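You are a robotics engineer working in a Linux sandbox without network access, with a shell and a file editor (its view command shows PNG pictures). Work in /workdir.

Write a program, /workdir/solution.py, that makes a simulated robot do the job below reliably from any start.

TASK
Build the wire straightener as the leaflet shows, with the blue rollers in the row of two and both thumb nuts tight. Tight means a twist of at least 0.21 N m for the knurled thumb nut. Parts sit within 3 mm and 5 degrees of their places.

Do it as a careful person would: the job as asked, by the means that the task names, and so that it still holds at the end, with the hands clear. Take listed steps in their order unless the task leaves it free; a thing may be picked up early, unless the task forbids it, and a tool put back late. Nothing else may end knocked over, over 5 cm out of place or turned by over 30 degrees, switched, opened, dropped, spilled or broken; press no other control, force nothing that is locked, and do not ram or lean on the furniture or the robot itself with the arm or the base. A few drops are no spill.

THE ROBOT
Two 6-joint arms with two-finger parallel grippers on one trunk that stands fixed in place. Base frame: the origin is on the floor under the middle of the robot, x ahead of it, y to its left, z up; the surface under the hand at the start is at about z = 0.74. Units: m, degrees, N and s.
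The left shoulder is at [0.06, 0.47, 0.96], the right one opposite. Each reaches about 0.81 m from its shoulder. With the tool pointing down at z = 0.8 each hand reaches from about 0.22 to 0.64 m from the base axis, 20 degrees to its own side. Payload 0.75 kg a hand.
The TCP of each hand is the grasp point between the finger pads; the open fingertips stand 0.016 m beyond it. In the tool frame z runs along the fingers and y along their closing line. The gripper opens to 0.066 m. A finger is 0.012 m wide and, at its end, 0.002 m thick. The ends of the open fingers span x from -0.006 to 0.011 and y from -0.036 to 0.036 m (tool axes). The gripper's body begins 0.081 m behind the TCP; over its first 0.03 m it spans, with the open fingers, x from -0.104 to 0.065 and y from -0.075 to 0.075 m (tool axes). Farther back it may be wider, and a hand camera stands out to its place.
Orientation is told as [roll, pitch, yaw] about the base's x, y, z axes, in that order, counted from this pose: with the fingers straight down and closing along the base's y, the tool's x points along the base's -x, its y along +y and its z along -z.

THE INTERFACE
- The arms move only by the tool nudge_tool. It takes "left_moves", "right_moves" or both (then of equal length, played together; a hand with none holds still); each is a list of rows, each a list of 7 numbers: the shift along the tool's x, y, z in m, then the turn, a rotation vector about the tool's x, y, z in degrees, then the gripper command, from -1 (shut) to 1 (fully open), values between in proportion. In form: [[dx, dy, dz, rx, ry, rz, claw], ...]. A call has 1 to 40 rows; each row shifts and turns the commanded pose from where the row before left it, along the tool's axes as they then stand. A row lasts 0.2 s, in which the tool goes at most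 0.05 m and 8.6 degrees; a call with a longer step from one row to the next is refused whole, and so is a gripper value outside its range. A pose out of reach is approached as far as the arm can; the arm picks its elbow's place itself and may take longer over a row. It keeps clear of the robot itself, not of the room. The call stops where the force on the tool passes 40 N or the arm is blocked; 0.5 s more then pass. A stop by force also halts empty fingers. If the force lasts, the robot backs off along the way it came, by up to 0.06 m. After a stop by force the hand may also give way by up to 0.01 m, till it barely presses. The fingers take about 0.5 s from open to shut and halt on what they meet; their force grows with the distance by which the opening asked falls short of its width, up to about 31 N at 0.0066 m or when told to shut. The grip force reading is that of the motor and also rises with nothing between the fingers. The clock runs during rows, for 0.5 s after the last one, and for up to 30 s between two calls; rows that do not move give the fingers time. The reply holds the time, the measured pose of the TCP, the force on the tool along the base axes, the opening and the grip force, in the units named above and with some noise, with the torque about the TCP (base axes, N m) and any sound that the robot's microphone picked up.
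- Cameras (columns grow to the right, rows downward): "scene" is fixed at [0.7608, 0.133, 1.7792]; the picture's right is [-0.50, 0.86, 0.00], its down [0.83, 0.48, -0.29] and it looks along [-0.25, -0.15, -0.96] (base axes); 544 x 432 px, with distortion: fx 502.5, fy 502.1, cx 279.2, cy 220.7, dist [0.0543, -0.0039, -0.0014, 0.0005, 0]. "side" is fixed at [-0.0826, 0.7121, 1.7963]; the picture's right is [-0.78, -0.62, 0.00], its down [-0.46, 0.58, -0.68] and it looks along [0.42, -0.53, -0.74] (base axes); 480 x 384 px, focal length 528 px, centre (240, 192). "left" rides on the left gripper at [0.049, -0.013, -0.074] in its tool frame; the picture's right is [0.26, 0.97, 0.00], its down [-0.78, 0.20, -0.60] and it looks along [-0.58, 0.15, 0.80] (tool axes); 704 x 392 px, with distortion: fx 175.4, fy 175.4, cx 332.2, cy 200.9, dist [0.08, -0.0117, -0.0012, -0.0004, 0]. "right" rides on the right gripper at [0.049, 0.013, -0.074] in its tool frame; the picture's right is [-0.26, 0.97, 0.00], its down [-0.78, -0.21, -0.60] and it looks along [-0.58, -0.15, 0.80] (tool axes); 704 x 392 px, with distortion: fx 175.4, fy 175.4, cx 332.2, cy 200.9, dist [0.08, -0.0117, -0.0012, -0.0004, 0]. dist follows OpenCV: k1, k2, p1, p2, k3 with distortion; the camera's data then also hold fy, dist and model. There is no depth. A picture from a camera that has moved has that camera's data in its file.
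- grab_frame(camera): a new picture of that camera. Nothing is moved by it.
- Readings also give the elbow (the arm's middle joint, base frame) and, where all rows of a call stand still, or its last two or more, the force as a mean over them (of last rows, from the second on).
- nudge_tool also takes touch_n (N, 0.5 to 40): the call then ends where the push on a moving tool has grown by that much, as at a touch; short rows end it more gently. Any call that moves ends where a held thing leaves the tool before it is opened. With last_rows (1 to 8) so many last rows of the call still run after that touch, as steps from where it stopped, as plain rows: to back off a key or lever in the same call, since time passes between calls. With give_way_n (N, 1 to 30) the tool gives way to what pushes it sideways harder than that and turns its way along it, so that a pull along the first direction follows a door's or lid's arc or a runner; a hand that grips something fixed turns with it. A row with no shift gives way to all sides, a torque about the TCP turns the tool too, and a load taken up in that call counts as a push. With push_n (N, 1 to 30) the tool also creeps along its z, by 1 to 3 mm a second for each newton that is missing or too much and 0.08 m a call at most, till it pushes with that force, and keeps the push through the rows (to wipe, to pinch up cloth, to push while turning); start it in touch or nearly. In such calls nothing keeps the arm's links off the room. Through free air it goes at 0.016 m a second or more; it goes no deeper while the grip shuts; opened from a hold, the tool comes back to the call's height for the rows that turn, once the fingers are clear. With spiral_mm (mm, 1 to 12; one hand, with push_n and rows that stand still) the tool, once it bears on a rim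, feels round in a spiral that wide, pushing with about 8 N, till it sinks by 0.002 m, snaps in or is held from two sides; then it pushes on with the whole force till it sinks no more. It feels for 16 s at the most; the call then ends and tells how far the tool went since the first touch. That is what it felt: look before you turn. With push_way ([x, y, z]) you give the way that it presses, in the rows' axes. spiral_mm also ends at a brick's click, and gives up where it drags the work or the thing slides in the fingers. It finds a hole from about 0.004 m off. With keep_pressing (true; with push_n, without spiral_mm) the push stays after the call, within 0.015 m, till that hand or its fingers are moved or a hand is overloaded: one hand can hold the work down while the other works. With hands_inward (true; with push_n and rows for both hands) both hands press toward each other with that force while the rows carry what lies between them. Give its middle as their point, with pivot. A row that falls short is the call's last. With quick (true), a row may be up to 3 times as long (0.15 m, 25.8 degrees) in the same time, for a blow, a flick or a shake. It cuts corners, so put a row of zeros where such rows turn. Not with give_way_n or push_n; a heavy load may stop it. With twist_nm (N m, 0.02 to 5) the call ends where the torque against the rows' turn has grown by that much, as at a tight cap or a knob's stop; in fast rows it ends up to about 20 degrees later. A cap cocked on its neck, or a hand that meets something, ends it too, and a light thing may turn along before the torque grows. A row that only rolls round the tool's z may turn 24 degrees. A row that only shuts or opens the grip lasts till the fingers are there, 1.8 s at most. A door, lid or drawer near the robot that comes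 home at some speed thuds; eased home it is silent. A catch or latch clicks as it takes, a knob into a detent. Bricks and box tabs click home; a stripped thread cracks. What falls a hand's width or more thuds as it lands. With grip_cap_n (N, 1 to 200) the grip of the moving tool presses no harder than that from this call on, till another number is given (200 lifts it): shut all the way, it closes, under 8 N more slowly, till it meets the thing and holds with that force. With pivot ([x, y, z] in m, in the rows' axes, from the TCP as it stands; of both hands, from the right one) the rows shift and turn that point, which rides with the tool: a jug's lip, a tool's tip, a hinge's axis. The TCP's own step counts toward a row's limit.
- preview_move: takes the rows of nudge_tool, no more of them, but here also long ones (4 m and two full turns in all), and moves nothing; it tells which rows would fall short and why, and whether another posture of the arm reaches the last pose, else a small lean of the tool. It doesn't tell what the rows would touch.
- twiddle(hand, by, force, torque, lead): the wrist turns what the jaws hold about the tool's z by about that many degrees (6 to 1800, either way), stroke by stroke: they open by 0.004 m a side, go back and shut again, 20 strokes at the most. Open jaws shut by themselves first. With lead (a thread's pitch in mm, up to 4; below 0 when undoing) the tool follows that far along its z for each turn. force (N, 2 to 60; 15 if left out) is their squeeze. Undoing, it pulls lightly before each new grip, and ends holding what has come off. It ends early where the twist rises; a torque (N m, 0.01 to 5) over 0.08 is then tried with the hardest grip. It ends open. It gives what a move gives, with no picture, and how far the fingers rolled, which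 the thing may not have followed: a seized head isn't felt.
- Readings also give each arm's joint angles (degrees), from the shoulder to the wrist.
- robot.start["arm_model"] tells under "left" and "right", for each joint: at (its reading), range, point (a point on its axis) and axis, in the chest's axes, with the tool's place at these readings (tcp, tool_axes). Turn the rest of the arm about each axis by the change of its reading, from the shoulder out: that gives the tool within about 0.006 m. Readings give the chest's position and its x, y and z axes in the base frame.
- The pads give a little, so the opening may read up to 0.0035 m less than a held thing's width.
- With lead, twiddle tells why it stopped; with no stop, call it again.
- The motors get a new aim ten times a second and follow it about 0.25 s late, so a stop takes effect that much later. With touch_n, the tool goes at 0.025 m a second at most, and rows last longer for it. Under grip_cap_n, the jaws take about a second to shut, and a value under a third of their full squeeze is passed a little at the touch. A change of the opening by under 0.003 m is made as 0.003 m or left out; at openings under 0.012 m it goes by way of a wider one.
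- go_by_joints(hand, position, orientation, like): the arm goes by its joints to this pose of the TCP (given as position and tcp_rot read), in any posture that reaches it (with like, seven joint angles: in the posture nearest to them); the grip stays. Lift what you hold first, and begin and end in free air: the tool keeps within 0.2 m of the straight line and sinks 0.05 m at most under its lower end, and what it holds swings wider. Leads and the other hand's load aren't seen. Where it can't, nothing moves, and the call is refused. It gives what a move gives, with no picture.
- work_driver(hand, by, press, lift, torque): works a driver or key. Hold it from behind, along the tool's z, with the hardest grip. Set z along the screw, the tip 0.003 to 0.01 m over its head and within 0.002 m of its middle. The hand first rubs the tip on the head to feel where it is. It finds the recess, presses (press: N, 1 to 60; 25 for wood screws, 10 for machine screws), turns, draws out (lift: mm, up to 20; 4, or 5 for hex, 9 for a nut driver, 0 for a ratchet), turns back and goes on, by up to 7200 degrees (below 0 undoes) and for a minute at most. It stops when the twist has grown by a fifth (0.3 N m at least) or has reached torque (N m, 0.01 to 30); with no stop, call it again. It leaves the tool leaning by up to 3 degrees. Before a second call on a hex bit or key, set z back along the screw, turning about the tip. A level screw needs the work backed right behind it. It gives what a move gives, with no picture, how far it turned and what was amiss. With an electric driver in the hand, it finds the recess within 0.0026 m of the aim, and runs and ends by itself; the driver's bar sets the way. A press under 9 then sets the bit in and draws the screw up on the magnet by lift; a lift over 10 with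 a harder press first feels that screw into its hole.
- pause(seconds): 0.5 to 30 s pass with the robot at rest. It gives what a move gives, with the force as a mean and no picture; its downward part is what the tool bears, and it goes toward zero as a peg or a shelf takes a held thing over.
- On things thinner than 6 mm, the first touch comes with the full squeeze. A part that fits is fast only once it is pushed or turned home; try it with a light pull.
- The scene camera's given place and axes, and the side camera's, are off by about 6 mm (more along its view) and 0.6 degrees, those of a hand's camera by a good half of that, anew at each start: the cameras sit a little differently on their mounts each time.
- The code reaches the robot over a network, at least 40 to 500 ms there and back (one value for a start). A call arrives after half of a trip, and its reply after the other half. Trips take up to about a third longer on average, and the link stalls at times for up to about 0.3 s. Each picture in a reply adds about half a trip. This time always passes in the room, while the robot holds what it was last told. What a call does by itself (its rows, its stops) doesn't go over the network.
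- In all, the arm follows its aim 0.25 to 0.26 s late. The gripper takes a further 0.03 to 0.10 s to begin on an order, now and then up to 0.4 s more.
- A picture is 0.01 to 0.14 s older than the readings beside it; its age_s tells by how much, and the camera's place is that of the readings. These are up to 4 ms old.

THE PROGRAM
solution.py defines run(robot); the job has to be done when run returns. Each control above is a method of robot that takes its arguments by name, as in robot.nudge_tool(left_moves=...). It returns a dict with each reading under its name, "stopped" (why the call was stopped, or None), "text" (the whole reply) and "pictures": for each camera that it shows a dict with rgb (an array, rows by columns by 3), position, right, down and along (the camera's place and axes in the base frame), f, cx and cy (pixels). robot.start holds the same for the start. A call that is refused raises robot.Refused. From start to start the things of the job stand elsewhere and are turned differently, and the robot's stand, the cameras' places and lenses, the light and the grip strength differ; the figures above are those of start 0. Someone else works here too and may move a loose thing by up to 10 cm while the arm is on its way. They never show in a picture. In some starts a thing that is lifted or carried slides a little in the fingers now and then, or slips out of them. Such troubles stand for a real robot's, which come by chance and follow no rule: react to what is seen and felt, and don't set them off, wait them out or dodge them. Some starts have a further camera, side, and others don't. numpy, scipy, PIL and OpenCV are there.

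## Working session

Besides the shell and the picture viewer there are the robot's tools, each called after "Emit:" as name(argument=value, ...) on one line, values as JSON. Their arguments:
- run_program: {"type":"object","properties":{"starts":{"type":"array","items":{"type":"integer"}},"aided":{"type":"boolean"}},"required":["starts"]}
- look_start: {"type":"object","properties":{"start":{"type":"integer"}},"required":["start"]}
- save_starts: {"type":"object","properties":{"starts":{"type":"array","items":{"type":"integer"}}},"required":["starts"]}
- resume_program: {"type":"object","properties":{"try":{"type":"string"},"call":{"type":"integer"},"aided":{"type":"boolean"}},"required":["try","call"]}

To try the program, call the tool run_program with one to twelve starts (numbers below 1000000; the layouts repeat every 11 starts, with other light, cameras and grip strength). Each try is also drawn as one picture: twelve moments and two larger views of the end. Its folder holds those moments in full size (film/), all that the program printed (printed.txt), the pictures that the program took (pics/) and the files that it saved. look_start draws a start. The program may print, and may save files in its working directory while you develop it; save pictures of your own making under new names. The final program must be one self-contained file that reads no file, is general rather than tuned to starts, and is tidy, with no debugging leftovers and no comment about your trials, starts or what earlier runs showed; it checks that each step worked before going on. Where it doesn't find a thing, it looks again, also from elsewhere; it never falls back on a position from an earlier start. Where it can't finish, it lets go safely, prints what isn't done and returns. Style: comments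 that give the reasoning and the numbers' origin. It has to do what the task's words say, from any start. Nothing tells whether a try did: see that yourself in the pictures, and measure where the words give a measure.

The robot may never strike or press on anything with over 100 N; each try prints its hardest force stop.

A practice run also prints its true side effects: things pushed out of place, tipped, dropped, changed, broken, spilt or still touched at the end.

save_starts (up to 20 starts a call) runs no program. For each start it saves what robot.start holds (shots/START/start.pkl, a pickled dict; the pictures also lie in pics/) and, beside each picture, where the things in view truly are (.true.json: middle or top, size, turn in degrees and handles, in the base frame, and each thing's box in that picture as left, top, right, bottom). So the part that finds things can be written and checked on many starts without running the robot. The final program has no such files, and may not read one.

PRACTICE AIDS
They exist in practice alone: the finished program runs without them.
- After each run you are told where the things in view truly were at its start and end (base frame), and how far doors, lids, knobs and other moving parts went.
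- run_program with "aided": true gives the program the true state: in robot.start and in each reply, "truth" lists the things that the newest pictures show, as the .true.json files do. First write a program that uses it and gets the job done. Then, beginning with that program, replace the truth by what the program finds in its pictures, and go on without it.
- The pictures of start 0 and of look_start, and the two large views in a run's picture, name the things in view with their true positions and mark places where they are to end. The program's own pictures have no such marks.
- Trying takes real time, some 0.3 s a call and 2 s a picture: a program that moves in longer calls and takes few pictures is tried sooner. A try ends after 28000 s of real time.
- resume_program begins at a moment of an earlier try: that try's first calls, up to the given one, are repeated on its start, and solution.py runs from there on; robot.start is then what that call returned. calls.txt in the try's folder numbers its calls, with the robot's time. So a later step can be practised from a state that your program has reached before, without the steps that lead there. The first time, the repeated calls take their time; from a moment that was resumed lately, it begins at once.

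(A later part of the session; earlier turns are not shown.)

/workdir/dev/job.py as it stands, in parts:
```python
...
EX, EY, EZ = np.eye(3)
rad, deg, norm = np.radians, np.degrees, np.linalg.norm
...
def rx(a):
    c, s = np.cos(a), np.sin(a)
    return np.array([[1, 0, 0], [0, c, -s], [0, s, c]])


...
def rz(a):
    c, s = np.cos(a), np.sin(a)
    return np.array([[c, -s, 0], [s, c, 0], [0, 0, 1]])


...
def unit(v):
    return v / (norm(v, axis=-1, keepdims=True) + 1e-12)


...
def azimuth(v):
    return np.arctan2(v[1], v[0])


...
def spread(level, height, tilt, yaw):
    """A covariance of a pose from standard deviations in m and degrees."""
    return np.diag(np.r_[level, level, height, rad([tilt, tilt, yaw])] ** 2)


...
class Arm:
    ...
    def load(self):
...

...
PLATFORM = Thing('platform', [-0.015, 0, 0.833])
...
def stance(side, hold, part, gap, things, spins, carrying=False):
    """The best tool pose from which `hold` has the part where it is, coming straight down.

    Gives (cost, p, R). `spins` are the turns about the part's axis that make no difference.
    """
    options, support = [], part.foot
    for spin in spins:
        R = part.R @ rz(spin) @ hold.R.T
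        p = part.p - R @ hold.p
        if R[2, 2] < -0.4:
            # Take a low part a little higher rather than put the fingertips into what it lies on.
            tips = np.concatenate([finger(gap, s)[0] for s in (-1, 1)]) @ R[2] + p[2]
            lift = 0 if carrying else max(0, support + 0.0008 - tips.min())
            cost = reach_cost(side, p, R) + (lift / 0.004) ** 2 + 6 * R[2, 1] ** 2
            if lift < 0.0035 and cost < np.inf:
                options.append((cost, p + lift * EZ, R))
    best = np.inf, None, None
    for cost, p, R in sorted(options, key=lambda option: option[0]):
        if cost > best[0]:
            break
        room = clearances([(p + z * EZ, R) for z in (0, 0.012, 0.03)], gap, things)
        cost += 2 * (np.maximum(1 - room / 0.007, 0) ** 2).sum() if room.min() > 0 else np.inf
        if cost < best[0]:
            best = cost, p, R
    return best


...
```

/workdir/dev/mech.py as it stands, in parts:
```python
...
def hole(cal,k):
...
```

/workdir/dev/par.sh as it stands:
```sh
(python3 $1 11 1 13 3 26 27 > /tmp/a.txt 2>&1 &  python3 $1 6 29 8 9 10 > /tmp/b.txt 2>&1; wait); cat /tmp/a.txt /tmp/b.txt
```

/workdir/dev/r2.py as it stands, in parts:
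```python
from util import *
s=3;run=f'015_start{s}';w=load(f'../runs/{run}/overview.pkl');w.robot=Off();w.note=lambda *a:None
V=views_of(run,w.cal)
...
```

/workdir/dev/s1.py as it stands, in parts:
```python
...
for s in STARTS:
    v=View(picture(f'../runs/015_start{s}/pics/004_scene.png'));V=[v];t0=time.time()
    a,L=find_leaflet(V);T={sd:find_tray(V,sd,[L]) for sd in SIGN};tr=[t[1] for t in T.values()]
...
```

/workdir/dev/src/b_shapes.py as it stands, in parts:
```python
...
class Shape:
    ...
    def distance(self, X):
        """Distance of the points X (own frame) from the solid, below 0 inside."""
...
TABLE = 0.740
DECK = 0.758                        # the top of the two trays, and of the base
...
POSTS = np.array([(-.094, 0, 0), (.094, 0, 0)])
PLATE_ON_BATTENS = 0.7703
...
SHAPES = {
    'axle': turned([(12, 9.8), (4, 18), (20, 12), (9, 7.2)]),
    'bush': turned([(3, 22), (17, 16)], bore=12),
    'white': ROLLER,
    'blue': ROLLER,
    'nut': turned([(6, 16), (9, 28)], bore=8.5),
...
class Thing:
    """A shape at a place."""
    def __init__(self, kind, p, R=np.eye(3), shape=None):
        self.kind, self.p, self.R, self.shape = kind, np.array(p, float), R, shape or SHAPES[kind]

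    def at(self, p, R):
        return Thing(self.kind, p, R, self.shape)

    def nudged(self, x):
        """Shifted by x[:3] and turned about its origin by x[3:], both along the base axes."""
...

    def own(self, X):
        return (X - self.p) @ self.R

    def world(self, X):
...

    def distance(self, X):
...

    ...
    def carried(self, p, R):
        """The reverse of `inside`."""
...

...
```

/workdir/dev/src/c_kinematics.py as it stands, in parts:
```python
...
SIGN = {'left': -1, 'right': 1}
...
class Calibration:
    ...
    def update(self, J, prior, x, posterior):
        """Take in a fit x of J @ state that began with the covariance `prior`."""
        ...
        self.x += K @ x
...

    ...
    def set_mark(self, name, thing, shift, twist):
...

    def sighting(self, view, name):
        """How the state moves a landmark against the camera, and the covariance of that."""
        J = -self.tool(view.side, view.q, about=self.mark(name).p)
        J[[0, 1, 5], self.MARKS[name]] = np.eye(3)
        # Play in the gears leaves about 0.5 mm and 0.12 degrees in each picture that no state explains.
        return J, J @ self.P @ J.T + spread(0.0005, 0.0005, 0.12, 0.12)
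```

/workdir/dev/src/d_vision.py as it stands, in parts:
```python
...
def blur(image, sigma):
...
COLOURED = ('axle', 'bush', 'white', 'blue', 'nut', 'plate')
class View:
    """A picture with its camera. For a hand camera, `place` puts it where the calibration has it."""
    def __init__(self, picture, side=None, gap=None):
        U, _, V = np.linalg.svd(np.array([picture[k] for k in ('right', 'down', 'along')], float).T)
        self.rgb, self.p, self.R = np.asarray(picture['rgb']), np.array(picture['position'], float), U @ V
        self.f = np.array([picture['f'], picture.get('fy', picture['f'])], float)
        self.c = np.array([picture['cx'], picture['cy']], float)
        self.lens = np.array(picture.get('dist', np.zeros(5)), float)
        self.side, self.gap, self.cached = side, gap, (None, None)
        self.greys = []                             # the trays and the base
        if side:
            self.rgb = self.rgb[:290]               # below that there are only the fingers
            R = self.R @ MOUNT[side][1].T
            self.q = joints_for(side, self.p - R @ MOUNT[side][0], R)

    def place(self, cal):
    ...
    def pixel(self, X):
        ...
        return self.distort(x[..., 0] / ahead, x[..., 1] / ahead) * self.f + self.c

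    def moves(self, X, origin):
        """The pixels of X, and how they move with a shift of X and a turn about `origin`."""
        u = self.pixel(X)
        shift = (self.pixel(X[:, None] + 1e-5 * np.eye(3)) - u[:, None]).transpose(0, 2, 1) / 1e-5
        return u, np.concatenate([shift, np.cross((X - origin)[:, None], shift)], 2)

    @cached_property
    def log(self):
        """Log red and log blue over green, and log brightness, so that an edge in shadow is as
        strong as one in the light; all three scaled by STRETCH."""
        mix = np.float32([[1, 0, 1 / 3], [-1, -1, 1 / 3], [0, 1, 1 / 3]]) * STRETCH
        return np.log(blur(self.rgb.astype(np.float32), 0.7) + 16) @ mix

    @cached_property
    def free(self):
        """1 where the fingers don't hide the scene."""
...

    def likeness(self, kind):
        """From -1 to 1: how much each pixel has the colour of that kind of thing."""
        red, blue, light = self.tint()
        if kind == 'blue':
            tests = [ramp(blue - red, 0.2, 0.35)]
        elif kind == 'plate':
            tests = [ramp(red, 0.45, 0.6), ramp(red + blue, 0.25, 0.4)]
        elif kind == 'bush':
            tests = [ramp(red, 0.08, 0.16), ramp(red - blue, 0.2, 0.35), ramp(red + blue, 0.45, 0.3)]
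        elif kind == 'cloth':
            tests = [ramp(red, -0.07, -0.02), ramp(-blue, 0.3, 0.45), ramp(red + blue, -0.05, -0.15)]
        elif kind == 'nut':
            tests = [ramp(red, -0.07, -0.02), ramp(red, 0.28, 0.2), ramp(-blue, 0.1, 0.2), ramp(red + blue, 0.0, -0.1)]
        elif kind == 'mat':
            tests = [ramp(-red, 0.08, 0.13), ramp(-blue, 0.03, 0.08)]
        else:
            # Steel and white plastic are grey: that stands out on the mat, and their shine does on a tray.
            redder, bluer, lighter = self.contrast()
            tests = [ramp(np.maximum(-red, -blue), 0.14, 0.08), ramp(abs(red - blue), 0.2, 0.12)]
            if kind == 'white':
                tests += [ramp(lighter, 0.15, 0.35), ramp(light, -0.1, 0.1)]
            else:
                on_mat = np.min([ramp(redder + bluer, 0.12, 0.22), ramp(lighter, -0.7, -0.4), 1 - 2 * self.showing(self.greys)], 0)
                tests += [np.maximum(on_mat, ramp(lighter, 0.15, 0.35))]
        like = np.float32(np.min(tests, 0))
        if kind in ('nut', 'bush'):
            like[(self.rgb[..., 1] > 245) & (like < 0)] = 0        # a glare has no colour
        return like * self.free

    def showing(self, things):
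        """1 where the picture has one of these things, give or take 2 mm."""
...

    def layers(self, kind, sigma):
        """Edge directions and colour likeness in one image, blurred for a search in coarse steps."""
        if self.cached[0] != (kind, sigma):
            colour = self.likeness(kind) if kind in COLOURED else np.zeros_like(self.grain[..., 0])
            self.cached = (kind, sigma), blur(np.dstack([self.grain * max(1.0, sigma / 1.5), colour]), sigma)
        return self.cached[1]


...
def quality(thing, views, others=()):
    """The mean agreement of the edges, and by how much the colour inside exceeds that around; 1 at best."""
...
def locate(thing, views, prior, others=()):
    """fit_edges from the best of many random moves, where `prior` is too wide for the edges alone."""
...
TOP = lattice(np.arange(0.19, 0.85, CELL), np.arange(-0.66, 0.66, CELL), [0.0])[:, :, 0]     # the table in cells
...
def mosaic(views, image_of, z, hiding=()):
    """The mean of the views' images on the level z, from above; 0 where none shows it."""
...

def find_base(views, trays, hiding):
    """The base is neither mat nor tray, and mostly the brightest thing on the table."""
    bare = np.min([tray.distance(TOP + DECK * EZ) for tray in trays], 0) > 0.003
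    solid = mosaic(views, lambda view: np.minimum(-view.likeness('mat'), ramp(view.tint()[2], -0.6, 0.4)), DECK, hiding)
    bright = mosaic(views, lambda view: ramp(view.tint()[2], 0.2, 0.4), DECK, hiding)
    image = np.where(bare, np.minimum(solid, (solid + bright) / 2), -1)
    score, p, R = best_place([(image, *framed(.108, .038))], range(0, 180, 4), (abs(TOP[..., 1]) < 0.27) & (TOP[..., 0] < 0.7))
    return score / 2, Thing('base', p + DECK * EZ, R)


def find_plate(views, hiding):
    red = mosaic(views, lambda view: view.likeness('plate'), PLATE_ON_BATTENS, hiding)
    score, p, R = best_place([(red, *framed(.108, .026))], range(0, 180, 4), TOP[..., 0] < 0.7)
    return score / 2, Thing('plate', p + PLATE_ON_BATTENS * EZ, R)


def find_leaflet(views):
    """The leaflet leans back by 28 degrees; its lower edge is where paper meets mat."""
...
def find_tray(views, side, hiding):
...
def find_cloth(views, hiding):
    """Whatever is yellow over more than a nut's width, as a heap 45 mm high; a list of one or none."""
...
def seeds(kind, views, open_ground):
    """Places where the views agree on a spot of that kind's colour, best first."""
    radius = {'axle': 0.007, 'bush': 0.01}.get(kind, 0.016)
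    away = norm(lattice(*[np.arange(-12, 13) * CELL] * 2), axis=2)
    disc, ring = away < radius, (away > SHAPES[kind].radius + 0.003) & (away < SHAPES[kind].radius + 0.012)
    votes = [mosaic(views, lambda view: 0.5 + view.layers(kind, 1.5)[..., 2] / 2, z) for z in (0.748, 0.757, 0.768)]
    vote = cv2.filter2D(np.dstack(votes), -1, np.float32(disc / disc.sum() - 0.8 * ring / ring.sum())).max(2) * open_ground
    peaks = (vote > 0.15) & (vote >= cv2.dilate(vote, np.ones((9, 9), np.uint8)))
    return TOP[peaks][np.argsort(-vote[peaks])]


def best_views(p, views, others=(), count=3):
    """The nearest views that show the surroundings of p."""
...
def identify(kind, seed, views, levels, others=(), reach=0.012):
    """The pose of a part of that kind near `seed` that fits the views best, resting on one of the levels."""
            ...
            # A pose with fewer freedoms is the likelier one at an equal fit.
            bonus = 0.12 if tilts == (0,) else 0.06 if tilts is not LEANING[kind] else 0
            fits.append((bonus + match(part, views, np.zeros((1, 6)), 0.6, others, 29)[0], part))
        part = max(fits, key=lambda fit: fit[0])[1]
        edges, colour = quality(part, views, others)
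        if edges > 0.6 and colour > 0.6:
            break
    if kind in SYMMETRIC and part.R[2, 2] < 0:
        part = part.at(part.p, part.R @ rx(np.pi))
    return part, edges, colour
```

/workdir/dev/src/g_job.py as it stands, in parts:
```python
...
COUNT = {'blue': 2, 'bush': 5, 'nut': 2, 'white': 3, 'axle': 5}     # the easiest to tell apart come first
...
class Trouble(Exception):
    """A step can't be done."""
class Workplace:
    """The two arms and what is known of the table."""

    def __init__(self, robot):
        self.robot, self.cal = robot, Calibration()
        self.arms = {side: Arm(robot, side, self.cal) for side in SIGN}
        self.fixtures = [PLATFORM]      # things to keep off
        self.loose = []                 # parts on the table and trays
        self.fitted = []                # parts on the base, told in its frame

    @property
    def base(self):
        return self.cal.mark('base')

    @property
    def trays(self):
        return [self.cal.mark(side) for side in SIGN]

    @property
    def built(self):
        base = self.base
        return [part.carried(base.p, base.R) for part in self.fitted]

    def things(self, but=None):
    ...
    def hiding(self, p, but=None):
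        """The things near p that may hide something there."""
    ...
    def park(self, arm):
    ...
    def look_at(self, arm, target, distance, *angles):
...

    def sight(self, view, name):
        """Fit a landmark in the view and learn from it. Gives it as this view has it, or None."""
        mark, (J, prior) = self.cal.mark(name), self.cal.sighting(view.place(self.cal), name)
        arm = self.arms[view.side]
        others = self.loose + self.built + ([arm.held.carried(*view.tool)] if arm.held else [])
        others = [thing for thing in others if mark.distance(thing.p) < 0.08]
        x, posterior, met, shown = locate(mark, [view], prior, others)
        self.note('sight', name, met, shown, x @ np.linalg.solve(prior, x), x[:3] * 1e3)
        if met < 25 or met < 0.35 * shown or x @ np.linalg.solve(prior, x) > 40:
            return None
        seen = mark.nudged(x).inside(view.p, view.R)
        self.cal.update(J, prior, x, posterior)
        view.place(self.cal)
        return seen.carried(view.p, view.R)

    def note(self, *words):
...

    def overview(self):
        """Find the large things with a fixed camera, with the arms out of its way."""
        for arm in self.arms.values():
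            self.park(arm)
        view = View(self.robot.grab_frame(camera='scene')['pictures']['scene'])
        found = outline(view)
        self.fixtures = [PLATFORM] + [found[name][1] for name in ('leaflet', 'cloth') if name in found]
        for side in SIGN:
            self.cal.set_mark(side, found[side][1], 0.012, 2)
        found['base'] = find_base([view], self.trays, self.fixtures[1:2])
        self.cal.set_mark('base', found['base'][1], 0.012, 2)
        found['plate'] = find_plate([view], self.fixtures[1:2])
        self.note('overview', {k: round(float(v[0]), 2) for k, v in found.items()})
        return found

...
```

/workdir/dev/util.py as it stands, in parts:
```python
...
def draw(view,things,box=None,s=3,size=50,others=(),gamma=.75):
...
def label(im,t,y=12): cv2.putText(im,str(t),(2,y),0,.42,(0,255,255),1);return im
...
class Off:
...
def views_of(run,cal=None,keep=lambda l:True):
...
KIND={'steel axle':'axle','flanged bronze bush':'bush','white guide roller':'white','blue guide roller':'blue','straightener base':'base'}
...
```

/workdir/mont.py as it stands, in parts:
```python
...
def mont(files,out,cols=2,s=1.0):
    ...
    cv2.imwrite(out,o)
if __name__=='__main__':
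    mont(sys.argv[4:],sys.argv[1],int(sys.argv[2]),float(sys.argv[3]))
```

```bash
cd /workdir/dev; python3 - <<'E'
import re
def sub(f,a,b,cnt=1):
    s=open(f).read(); assert a in s,(f,a); open(f,'w').write(s.replace(a,b,cnt))
f='src/d_vision.py'
sub(f,"""        self.side, self.gap, self.cached = side, gap, (None, None)
        self.greys = []                             # the trays and the base
""","""        self.side, self.gap = side, gap
        self.greys = []                             # the trays and the base
        self.blanks = []                            # things whose colours say nothing about a part
""")
sub(f,"""    @cached_property
    def log(self):""","""    @property
    @lru_cache(16)
    def log(self):""")
sub(f,"""    @cached_property
    def grain(self):""","""    @property
    @lru_cache(8)
    def grain(self):""")
sub(f,"""        return like * self.free

    def showing""","""        return like * self.free * (1 - self.showing(self.blanks) if self.blanks and kind in COLOURED else 1)

    def showing""")
sub(f,"""    def layers(self, kind, sigma):
        \"\"\"Edge directions and colour likeness in one image, blurred for a search in coarse steps.\"\"\"
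        if self.cached[0] != (kind, sigma):
            colour = self.likeness(kind) if kind in COLOURED else np.zeros_like(self.grain[..., 0])
            self.cached = (kind, sigma), blur(np.dstack([self.grain * max(1.0, sigma / 1.5), colour]), sigma)
        return self.cached[1]
""","""    @lru_cache(8)
    def layers(self, kind, sigma):
        \"\"\"Edge directions and colour likeness in one image, blurred for a search in coarse steps.\"\"\"
        colour = self.likeness(kind) if kind in COLOURED else np.zeros_like(self.grain[..., 0])
        return blur(np.dstack([self.grain * max(1.0, sigma / 1.5), colour]), sigma)
""")
sub(f,"""    def likeness(self, kind):""","""    @lru_cache(24)
    def likeness(self, kind):""")
sub(f,"""    votes = [mosaic(views, lambda view: 0.5 + view.layers(kind, 1.5)[..., 2] / 2, z) for z in (0.748, 0.757, 0.768)]""",
"""    votes = [mosaic(views, lambda view: 0.5 + blur(view.likeness(kind), 1.5) / 2, z) for z in (0.748, 0.757, 0.768)]""")
sub(f,"""def find_base(views""","""def right_way_round(thing, views, others=()):
    \"\"\"The base and the plate look the same after half a turn, but for their holes.\"\"\"
    return max((thing, thing.at(thing.p, thing.R @ rz(np.pi))), key=lambda either: quality(either, views, others)[0])


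def find_base(views""")
sub('src/b_shapes.py',"""        self.kind, self.p, self.R, self.shape = kind, np.array(p, float), R, shape or SHAPES[kind]
""","""        self.kind, self.p, self.R, self.shape = kind, np.array(p, float), R, shape or SHAPES[kind]
        self.score = 1.0                # how well pictures have borne it out
""")
sub('src/b_shapes.py',"""    def own(self, X):""","""    def flipped(self):
        return self.at(self.p, self.R @ rx(np.pi))

    def own(self, X):""")
sub(f,"part = part.at(part.p, part.R @ rx(np.pi))","part = part.flipped()")

f='src/g_job.py'
s=open(f).read()
s=s[:s.index("    def overview(self):")]+'''    # ------------------------------------------------------------------------ surveying

    def overhead_views(self):
        """Sets of views of the whole table: by each fixed camera with the arms out of its way, then by the hands."""
        for arm in self.arms.values():
            self.park(arm)
        for camera in ('scene', 'side'):
            if camera in self.robot.start['pictures']:
                yield [View(self.robot.grab_frame(camera=camera)['pictures'][camera])]
        yield [view for arm in self.arms.values() for view in self.sweep(arm, 0.26)]

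    def overview(self):
        """Find the large things. Where one is there, its finder scores 0.7 to 0.9."""
        for views in self.overhead_views():
            score, leaflet = find_leaflet(views)
            trays = {side: find_tray(views, side, [leaflet]) for side in SIGN}
            self.note('overview', score, *[tray[0] for tray in trays.values()])
            if min(score, *[tray[0] for tray in trays.values()]) > 0.5:
                self.fixtures = [PLATFORM, leaflet] + find_cloth(views, [leaflet])
                for side in SIGN:
                    self.cal.set_mark(side, trays[side][1], 0.012, 2)
                return
        raise Trouble('the trays and the leaflet were not found')

    def survey(self):
        """Calibrate both hands on the base, and find all the parts from close by."""
        self.overview()
        rough = self.find_base_again()
        # A fixed camera's error is much the same for all that it showed.
        shift = np.r_[self.base.p - rough.p, 0, 0, 0]
        self.fixtures[1:] = [thing.nudged(shift) for thing in self.fixtures[1:]]
        for side in SIGN:
            self.cal.set_mark(side, self.cal.mark(side).nudged(shift), 0.005, 1.5)
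        self.find_plate_again()
        views = {'right': self.sweep(self.arms['right'])}
        views['left'] = self.calibrate(self.arms['left']) + self.sweep(self.arms['left'])
        self.review(views)

    def review(self, views):
        score, leaflet = find_leaflet([view.place(self.cal) for side in SIGN for view in views[side]])
        if score > 0.6:
            self.fixtures = [PLATFORM, leaflet] + (find_cloth(views['right'], [leaflet]) or self.fixtures[2:])
        for side in SIGN:
            self.recognise(views[side], TOP[..., 1] * SIGN[side] < 0.03)

    def find_base_again(self, side='right'):
        """Find the base from overhead and check it from close by. Gives the overhead estimate."""
        for views in self.overhead_views():
            covered = any(part.kind == 'plate' for part in self.fitted)
            score, rough = find_plate(views, self.fixtures[1:2], 0.786) if covered else find_base(views, self.trays, self.fixtures[1:2])
            self.note('base', score, rough.p * 1e3, deg(azimuth(rough.R[:, 0])))
            if score > 0.3:
                self.cal.set_mark('base', rough, 0.012, 2)
                if len(self.calibrate(self.arms[side])) > 2:
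                    return Thing('base', np.r_[rough.p[:2], DECK], rough.R)
        raise Trouble('the base was not found')

    def find_plate_again(self):
        self.loose = [part for part in self.loose if part.kind != 'plate']
        for views in self.overhead_views():
            score, plate = find_plate(views, self.fixtures[1:2])
            side = 'right' if plate.p[1] < 0 else 'left'
            views = self.look_from(self.arms[side], plate.p, 0.18, (0, 20, 0), (30, 35, 40)) if score > 0.4 else []
            if views:
                for prior in (spread(0.012, 0.01, 2, 2), spread(0.002, 0.002, 1, 1)):
                    plate = right_way_round(plate.nudged(locate(plate, views, prior)[0]), views)
                self.note('plate', score, plate.p * 1e3, deg(plate.tilt), *quality(plate, views))
                if sum(quality(plate, views)) > 1:
                    self.loose.append(plate)
                    return
        raise Trouble('the top plate was not found')

    def look_from(self, arm, target, distance, *angles):
        views = [self.look_at(arm, target, distance, *each) for each in angles]
        return [view for view in views if view]

    def calibrate(self, arm):
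        """Views of the base from well different angles tell the joints' errors apart."""
        views = []
        for angles in ((0, 15, 0), (25, 25, 60), (-30, 30, 50), (-25, 15, -55), (30, 35, -50)):
            view = self.look_at(arm, self.base.p, 0.2, *angles)
            if view and self.sight(view, 'base', either_way=not views):
                views.append(view)
        return views

    def sweep(self, arm, distance=0.21, shift=0.0):
        """Pictures of the arm's half of the table, each place from three or four sides."""
        views, s = [], -SIGN[arm.side]
        for k, y in enumerate((0.03, 0.17, 0.31, 0.45)):
            for x in (0.36, 0.5, 0.64)[::1 if k % 2 else -1]:
                target = np.array([x - shift, s * (y - shift) - 0.02, TABLE])
                view = self.look_at(arm, target, distance)
                if view:
                    views.append(view)
                    if self.cal.mark(arm.side).distance(target) < 0.08:
                        self.sight(view, arm.side)
        return views

    def levels(self, kind, p):
        """The heights on which a part near p may stand; an axle also in a tray's or the base's hole."""
        inner = max(min(np.array(thing.shape.boxes[0][:2]) - abs(thing.own(p)[:2])) for thing in self.trays + [self.base])
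        return [level for level, may in ((TABLE, inner < 0.015), (DECK, inner > -0.015),
                                         (DECK - 0.012, kind == 'axle' and inner > 0.005)) if may]

    def recognise(self, views, region, kinds=COUNT):
        """Add the parts that the views show in that region of TOP to the loose ones."""
        leaflet = self.fixtures[1]
        ahead = (TOP - leaflet.p) @ unit(leaflet.R[:, 0] * [1, 1, 0])
        region = region & (abs(TOP[..., 1]) < 0.57) & ((ahead < -0.006) | (abs(leaflet.own(TOP)[..., 1]) > 0.215))
        for cloth in self.fixtures[2:]:
            region[cloth.near(TOP + 0.75 * EZ, 0.003)] = False
        for view in views:
            view.place(self.cal).blanks = [leaflet]
        for kind in kinds:
            # The base has the colour of axles and white rollers, and its posts that of nuts.
            alike = [self.base] if kind in ('axle', 'white') else self.posts
            ground = region & ~np.any([thing.near(TOP + DECK * EZ, 0.003) for thing in alike], 0)
            for seed in seeds(kind, views, ground)[:2 * COUNT[kind] + 3]:
                self.consider(kind, seed, views)
            # No more of a kind can be loose than are left to fit: the weakest finds are the false ones.
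            found = sorted((part for part in self.loose if part.kind == kind), key=lambda part: -part.score)
            spare = found[COUNT[kind] - sum(part.kind == kind for part in self.fitted):]
            self.loose = [part for part in self.loose if part not in spare]

    def consider(self, kind, seed, views):
        taken = [part for part in self.loose + self.built if part.score > 1.1 or part.kind in (kind, 'plate')]
        if any(part.distance(seed + z * EZ) < 0.004 for part in taken for z in (0.748, 0.766)):
            return
        others = [thing for thing in self.hiding(seed + DECK * EZ) if thing not in self.loose or thing.score > 1.1]
        near = best_views(seed + DECK * EZ, views, others)
        if not near:
            return
        part, edges, colour = identify(kind, seed, near, self.levels(kind, seed), others)
        part.score = edges + colour
        rivals = [other for other in self.loose if other.kind != 'plate' and overlap(part, other) > 0.004]
        sunk = max(overlap(part, thing) for thing in self.trays + [self.base]) if part.tilt > 0.1 else 0
        good = colour > 0.35 and part.score > 0.85 and sunk < 0.006 and all(part.score > other.score for other in rivals)
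        good = good and all(norm(part.p - p) > 0.012 for p in self.false_finds[kind])
        self.note('part', kind, good, part.p * 1e3, deg(part.tilt), edges, colour)
        if good:
            self.loose = [other for other in self.loose if other not in rivals] + [part]
'''
s=s.replace("""        self.fitted = []                # parts on the base, told in its frame
""","""        self.fitted = []                # parts on the base, told in its frame
        self.false_finds = {kind: [] for kind in COUNT}
""").replace("""    @property
    def trays(self):""","""    @property
    def posts(self):
        return [Thing('post', p) for p in self.base.world(POSTS)]

    @property
    def trays(self):""").replace("""    def sight(self, view, name):
        \"\"\"Fit a landmark in the view and learn from it. Gives it as this view has it, or None.\"\"\"
        mark, (J, prior) = self.cal.mark(name), self.cal.sighting(view.place(self.cal), name)
        arm = self.arms[view.side]
        others = self.loose + self.built + ([arm.held.carried(*view.tool)] if arm.held else [])
        others = [thing for thing in others if mark.distance(thing.p) < 0.08]
        x, posterior, met, shown = locate(mark, [view], prior, others)
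""","""    def sight(self, view, name, either_way=False):
        \"\"\"Fit a landmark in the view and learn from it. Gives it as this view has it, or None.\"\"\"
        held, fits = self.arms[view.side].held, []
        J, prior = self.cal.sighting(view.place(self.cal), name)
        for _ in range(1 + either_way):
            self.cal.half_turn(name, either_way)
            mark = self.cal.mark(name)
            others = self.loose + self.built + ([held.carried(*view.tool)] if held else [])
            fits.append((*locate(mark, [view], prior, [thing for thing in others if mark.distance(thing.p) < 0.08]), mark))
        x, posterior, met, shown, mark = max(fits, key=lambda fit: fit[2])
        self.cal.half_turn(name, mark is not fits[-1][-1])
""")
open(f,'w').write(s)
sub('src/c_kinematics.py',"""    def sighting(self""","""    def half_turn(self, name, really):
        self.x[self.MARKS[name].stop - 1] += np.pi * really

    def sighting(self""")
sub('src/d_vision.py',"""def find_plate(views, hiding):
    red = mosaic(views, lambda view: view.likeness('plate'), PLATE_ON_BATTENS, hiding)""","""def find_plate(views, hiding, z=PLATE_ON_BATTENS):
    red = mosaic(views, lambda view: view.likeness('plate'), z, hiding)""")
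sub('src/d_vision.py',"p + PLATE_ON_BATTENS * EZ, R)","p + z * EZ, R)")
s=open('src/b_shapes.py').read().rstrip('\n')+'''


def overlap(a, b):
    """How deep the one thing reaches into the other; below 0, the gap between them."""
    return -b.distance(np.r_[a.world(a.shape.skin), [a.p]]).min()


'''
open('src/b_shapes.py','w').write(s)
E
cat > r3.py <<'E'
from util import *
def replay(s,review=True):
    run=f'015_start{s}';o=load(f'../runs/{run}/overview.pkl');w=Workplace.__new__(Workplace);w.__dict__.update(o.__dict__)
    w.robot=Off();w.log=[];w.note=lambda *a:w.log.append(a);w.false_finds={k:[] for k in COUNT}
    for t in w.fixtures: t.score=1
    V=views_of(run,w.cal);N={v.n:v for v in V};b0=w.base.p;y0=azimuth(w.base.R[:,0])
    for n in (5,7,9,11,13): w.sight(N[n],'base',n==5)
    shift=np.r_[w.base.p-b0,0,0,0]
    w.fixtures[1:]=[t.nudged(shift) for t in w.fixtures[1:]]
    for side in SIGN: w.cal.set_mark(side,w.cal.mark(side).nudged(shift),.005,1.5)
    plate=w.plate;vs=[N[n].place(w.cal) for n in (43,45)]
    for prior in (spread(0.012, 0.01, 2, 2), spread(0.002, 0.002, 1, 1)):
        plate = right_way_round(plate.nudged(locate(plate, vs, prior)[0]), vs)
    w.pq=quality(plate,vs),quality(plate.at(plate.p,plate.R@rz(np.pi)),vs)[0];w.plate=plate;w.loose=[plate]
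    for v in V:
        if v.n in (48,50,52,54,56): w.sight(v,'base')
        elif v.n>13 and not 38<v.n<46: w.sight(v,v.side)
    T={}
    for v in V:
        for t in v.truth: T[t['name'],tuple(t['centre'])]=t
    T=list(T.values());tb=[t for t in T if 'base' in t['name']][0];w.off=w.base.p-np.r_[tb['centre'][:2],DECK];w.T=[t for t in T if t is not tb];w.tb=tb
    if review: w.review({'right':[v for v in V if 13<v.n<38],'left':[v for v in V if v.n>46]})
    return w,V
if __name__=='__main__':
  import resource
  for s in map(int,sys.argv[1:]):
    t0=time.time();w,V=replay(s);T,off=w.T,w.off
    print('start',s,'%.0fs %dMB'%(time.time()-t0,resource.getrusage(0).ru_maxrss/1e3),'yaw %.0f/%s'%(deg(azimuth(w.base.R[:,0])),w.tb['yaw']),'plate',w.plate.p*1e3,'%.1f %.2f %.2f / %.2f'%(deg(w.plate.tilt),*w.pq[0],w.pq[1]),'nuts',[(t.p*1e3,round(deg(t.tilt)),round(t.score,2)) for t in w.loose if t.kind=='nut']);used=set()
    for part in w.loose:
        if part.kind in('nut','plate'): continue
        k=min(range(len(T)),key=lambda k:norm(T[k]['centre']+off-part.p));t=T[k];d=(part.p-t['centre']-off)*1e3;tilt=deg(part.tilt)
        ok=KIND[t['name']]==part.kind and norm(d)<10
        if ok: used.add(k)
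        bad=ok and (abs(tilt-t['tilt'])>8 and abs(180-tilt-t['tilt'])>8 or part.kind in('axle','bush') and abs(tilt-t['tilt'])>8)
        if not ok or bad or norm(d)>6 or part.score<1: print('  ',part.kind,part.p*1e3,'d%.0f'%norm(d),'%.0f/%s %.2f'%(tilt,t['tilt'] if ok else '-',part.score))
    m=[(KIND[t['name']],t['centre'],t['tilt']) for k,t in enumerate(T) if k not in used]
    if m: print('   missed',m)
    del w.note;w.robot=None
    for a in w.arms.values(): a.robot=None
    pickle.dump((0,w),open(f'../runs/015_start{s}/surveyed.pkl','wb'))
E
sh par.sh r3.py
```

```text
start 11 50s 259MB yaw -74/-74.0 plate [ 604.5 -318.3  772.7] 1.9 0.94 0.97 / 0.79 nuts [(array([ 443.2, -500.4,  756.1]), 96, np.float64(0.97))]
   bush [ 611.5 -576.3  753.5] d228 67/- 1.12
   missed [('bush', [0.587, 0.187, 0.768], 0)]
start 1 68s 300MB yaw 19/19.0 plate [ 608.3 -331.   769.4] 0.3 0.91 0.97 / 0.77 nuts [(array([ 477.8, -368.9,  765.6]), 0, np.float64(1.39)), (array([ 484.8, -429.1,  766.4]), 0, np.float64(1.24))]
   missed [('axle', [0.395, 0.118, 0.748], 99)]
start 13 59s 301MB yaw 8/8.0 plate [ 588.5 -220.3  770.1] 0.7 0.93 0.98 / 0.78 nuts [(array([646.2,  19.7, 767.8]), 87, np.float64(1.06)), (array([ 460.3, -263.7,  765.7]), 0, np.float64(1.42))]
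start 3 64s 304MB yaw 168/168.0 plate [ 599.5 -322.6  771.7] 2.0 0.95 0.98 / 0.78 nuts [(array([ 474.2, -365. ,  763.9]), 0, np.float64(1.44)), (array([ 484.1, -425.2,  764.3]), 0, np.float64(1.39))]
   bush [413.  122.  751.4] d3 57/100 1.24
   axle [596.6  70.2 746.2] d3 100/99 0.99
start 26 51s 304MB yaw 165/165.0 plate [ 611.5 -298.1  773.6] 2.1 0.92 0.97 / 0.77 nuts [(array([ 489.5, -397. ,  765.7]), 0, np.float64(1.53))]
   missed [('axle', [0.652, 0.19, 0.751], 75)]
start 27 46s 304MB yaw 37/36.0 plate [ 660.4 -379.6  772.2] 1.0 0.95 0.97 / 0.78 nuts [(array([ 540.6, -483.7,  765.1]), 0, np.float64(1.39)), (array([ 530.1, -423.5,  765.2]), 0, np.float64(1.26))]
   axle [437.5 226.6 747.8] d2 93/99 0.91
start 6 71s 260MB yaw 79/79.0 plate [ 598.4 -212.1  768.3] 0.5 0.92 0.98 / 0.77 nuts [(array([508.8, -37.8, 771.7]), 94, np.float64(0.92)), (array([ 469.7, -256.5,  766.2]), 0, np.float64(1.45))]
   blue [ 420.7 -124.8  758.5] d2 0/47 1.42
   bush [ 609.2 -476.6  748.8] d142 97/- 1.26
   missed [('bush', [0.392, 0.306, 0.749], 100)]
start 29 58s 298MB yaw -92/-91.0 plate [ 603.4 -321.5  763.4] 2.1 0.76 0.96 / 0.71 nuts [(array([ 483.9, -426.4,  765. ]), 0, np.float64(1.37)), (array([ 474.2, -366.1,  765. ]), 0, np.float64(1.42))]
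   axle [393.3 256.2 746. ] d2 99/99 0.97
start 8 71s 303MB yaw 130/130.0 plate [ 599.7 -338.8  771.2] 1.4 0.94 0.98 / 0.78 nuts [(array([ 470.2, -376.9,  764.5]), 0, np.float64(1.48)), (array([ 478.6, -436.6,  765.7]), 0, np.float64(1.42))]
   axle [554.1 421.9 745.6] d3 99/99 0.97
start 9 61s 303MB yaw 56/56.0 plate [ 604.8 -205.   771.9] 1.0 0.95 0.98 / 0.79 nuts [(array([ 476.1, -255.1,  765.3]), 0, np.float64(1.28))]
start 10 61s 303MB yaw 0/0.0 plate [ 604.2 -329.4  770.3] 1.5 0.95 0.98 / 0.78 nuts [(array([ 475.9, -366.7,  764.9]), 0, np.float64(1.47)), (array([ 484. , -426.6,  765.6]), 0, np.float64(1.42))]
```

```bash
cd /workdir/dev; cat > r9.py <<'E'
from r3 import *
ims=[]
for s,items in ((11,[('nut',.48,-.37),('nut',.49,-.43),('bush',.6115,-.576)]),(13,[('nut',.47,-.324),('nut',.646,.02)]),(6,[('nut',.48,-.316),('bush',.609,-.4766),('blue',.4207,-.1248)]),(1,[('axle',.395,.118)]),(26,[('axle',.652,.19),('nut',.485,-.336)]),(3,[('bush',.413,.122)])):
    w=load(f'../runs/015_start{s}/surveyed.pkl');V=views_of(f'015_start{s}',w.cal,lambda l:13<l['n']<38 or l['n']>46)
    for k,x,y in items:
        print(s,k,[(n[2],n[3],round(n[4]),round(n[5],2),round(n[6],2)) for n in w.log if n[0]=='part' and norm(n[3][:2]/1e3-[x,y])<.025])
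        p=np.array([x,y,DECK]);vs=best_views(p,[v for v in V if (v.side=='left')==(p[1]>0)],[],2)
        for v in vs:
            u=v.pixel(p).astype(int);z=40
            ims.append(label(draw(v,[],(u[0]-z,u[1]-z,u[0]+z,u[1]+z),s=3),(s,v.n,k)))
            M=np.array([[3,0,-(u[0]-z)*3],[0,3,-(u[1]-z)*3]],float);L=v.layers(k,.6)
            ims.append(cv2.warpAffine(np.uint8(np.dstack([127+127*L[...,2],255*norm(L[...,:2],axis=2),0*L[...,0]])),M,(240,240)))
        ims+=[0*ims[-1]]*(4-2*len(vs))
mont(ims,'../v/m.png',8)
E
python3 r9.py
```

```text
11 nut [(np.False_, array([ 476. , -356.4,  767.3]), 0, np.float64(0.47), np.float64(0.31)), (np.False_, array([ 473.7, -359.4,  765.3]), 0, np.float64(0.88), np.float64(0.35)), (np.False_, array([ 480. , -362.7,  762.7]), 0, np.float64(0.46), np.float64(0.14)), (np.False_, array([ 482.2, -368.2,  763.5]), 119, np.float64(0.42), np.float64(0.3)), (np.False_, array([ 488.8, -367.1,  752.6]), 96, np.float64(0.4), np.float64(0.31))]
11 nut [(np.False_, array([ 478.6, -418.1,  773.5]), 24, np.float64(0.51), np.float64(0.26)), (np.False_, array([ 484.3, -419.7,  764.9]), 0, np.float64(0.89), np.float64(0.28)), (np.False_, array([ 489.4, -421.1,  762.1]), 47, np.float64(0.42), np.float64(0.19))]
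11 bush [(True, array([ 611.5, -576.3,  753.5]), 67, np.float64(0.51), np.float64(0.61))]
13 nut [(np.False_, array([ 471.1, -319.1,  769.5]), 0, np.float64(0.47), np.float64(0.36)), (np.False_, array([ 471.4, -323.7,  765.9]), 0, np.float64(0.88), np.float64(0.18))]
13 nut [(np.False_, array([640.7,  28. , 774.1]), 47, np.float64(0.37), np.float64(0.45)), (np.False_, array([643.5,  22.1, 771.3]), 17, np.float64(0.42), np.float64(0.54)), (np.False_, array([642.5,  24.5, 772.1]), 95, np.float64(0.29), np.float64(0.44)), (True, array([646.2,  19.7, 767.8]), 87, np.float64(0.58), np.float64(0.47)), (np.False_, array([637.2,  40.6, 747.9]), 0, np.float64(0.55), np.float64(0.31)), (np.False_, array([648.5,  38.6, 756.1]), 108, np.float64(0.24), np.float64(0.32)), (np.False_, array([644.3,  25.9, 767.7]), 101, np.float64(0.27), np.float64(0.22)), (np.False_, array([642.8,  21.9, 769.6]), 180, np.float64(0.36), np.float64(0.56)), (np.False_, array([646.6,  -3.1, 744.2]), 0, np.float64(0.49), np.float64(-0.17)), (np.False_, array([654.4,   8.1, 751.5]), 71, np.float64(0.39), np.float64(0.31))]
6 nut [(np.False_, array([ 485.3, -317.1,  767.1]), 1, np.float64(0.43), np.float64(0.21)), (np.False_, array([ 480.1, -316.5,  766. ]), 0, np.float64(0.91), np.float64(0.26))]
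6 bush [(True, array([ 609.2, -476.6,  748.8]), 97, np.float64(0.49), np.float64(0.77))]
6 blue [(True, array([ 420.7, -124.8,  758.5]), 0, np.float64(0.68), np.float64(0.73))]
1 axle [(np.False_, array([394.3, 117.8, 754.9]), 117, np.float64(0.26), np.float64(0.56))]
26 axle [(np.False_, array([656.1, 194.8, 757.9]), 63, np.float64(0.43), np.float64(0.08)), (np.False_, array([660.5, 186.3, 749.8]), 79, np.float64(0.38), np.float64(0.35))]
26 nut [(np.False_, array([ 485.5, -337.7,  766.5]), 1, np.float64(0.42), np.float64(0.24)), (np.False_, array([ 480.1, -336.5,  766.1]), 0, np.float64(0.9), np.float64(0.19))]
3 bush [(True, array([413. , 122. , 751.4]), 57, np.float64(0.57), np.float64(0.67))]
```

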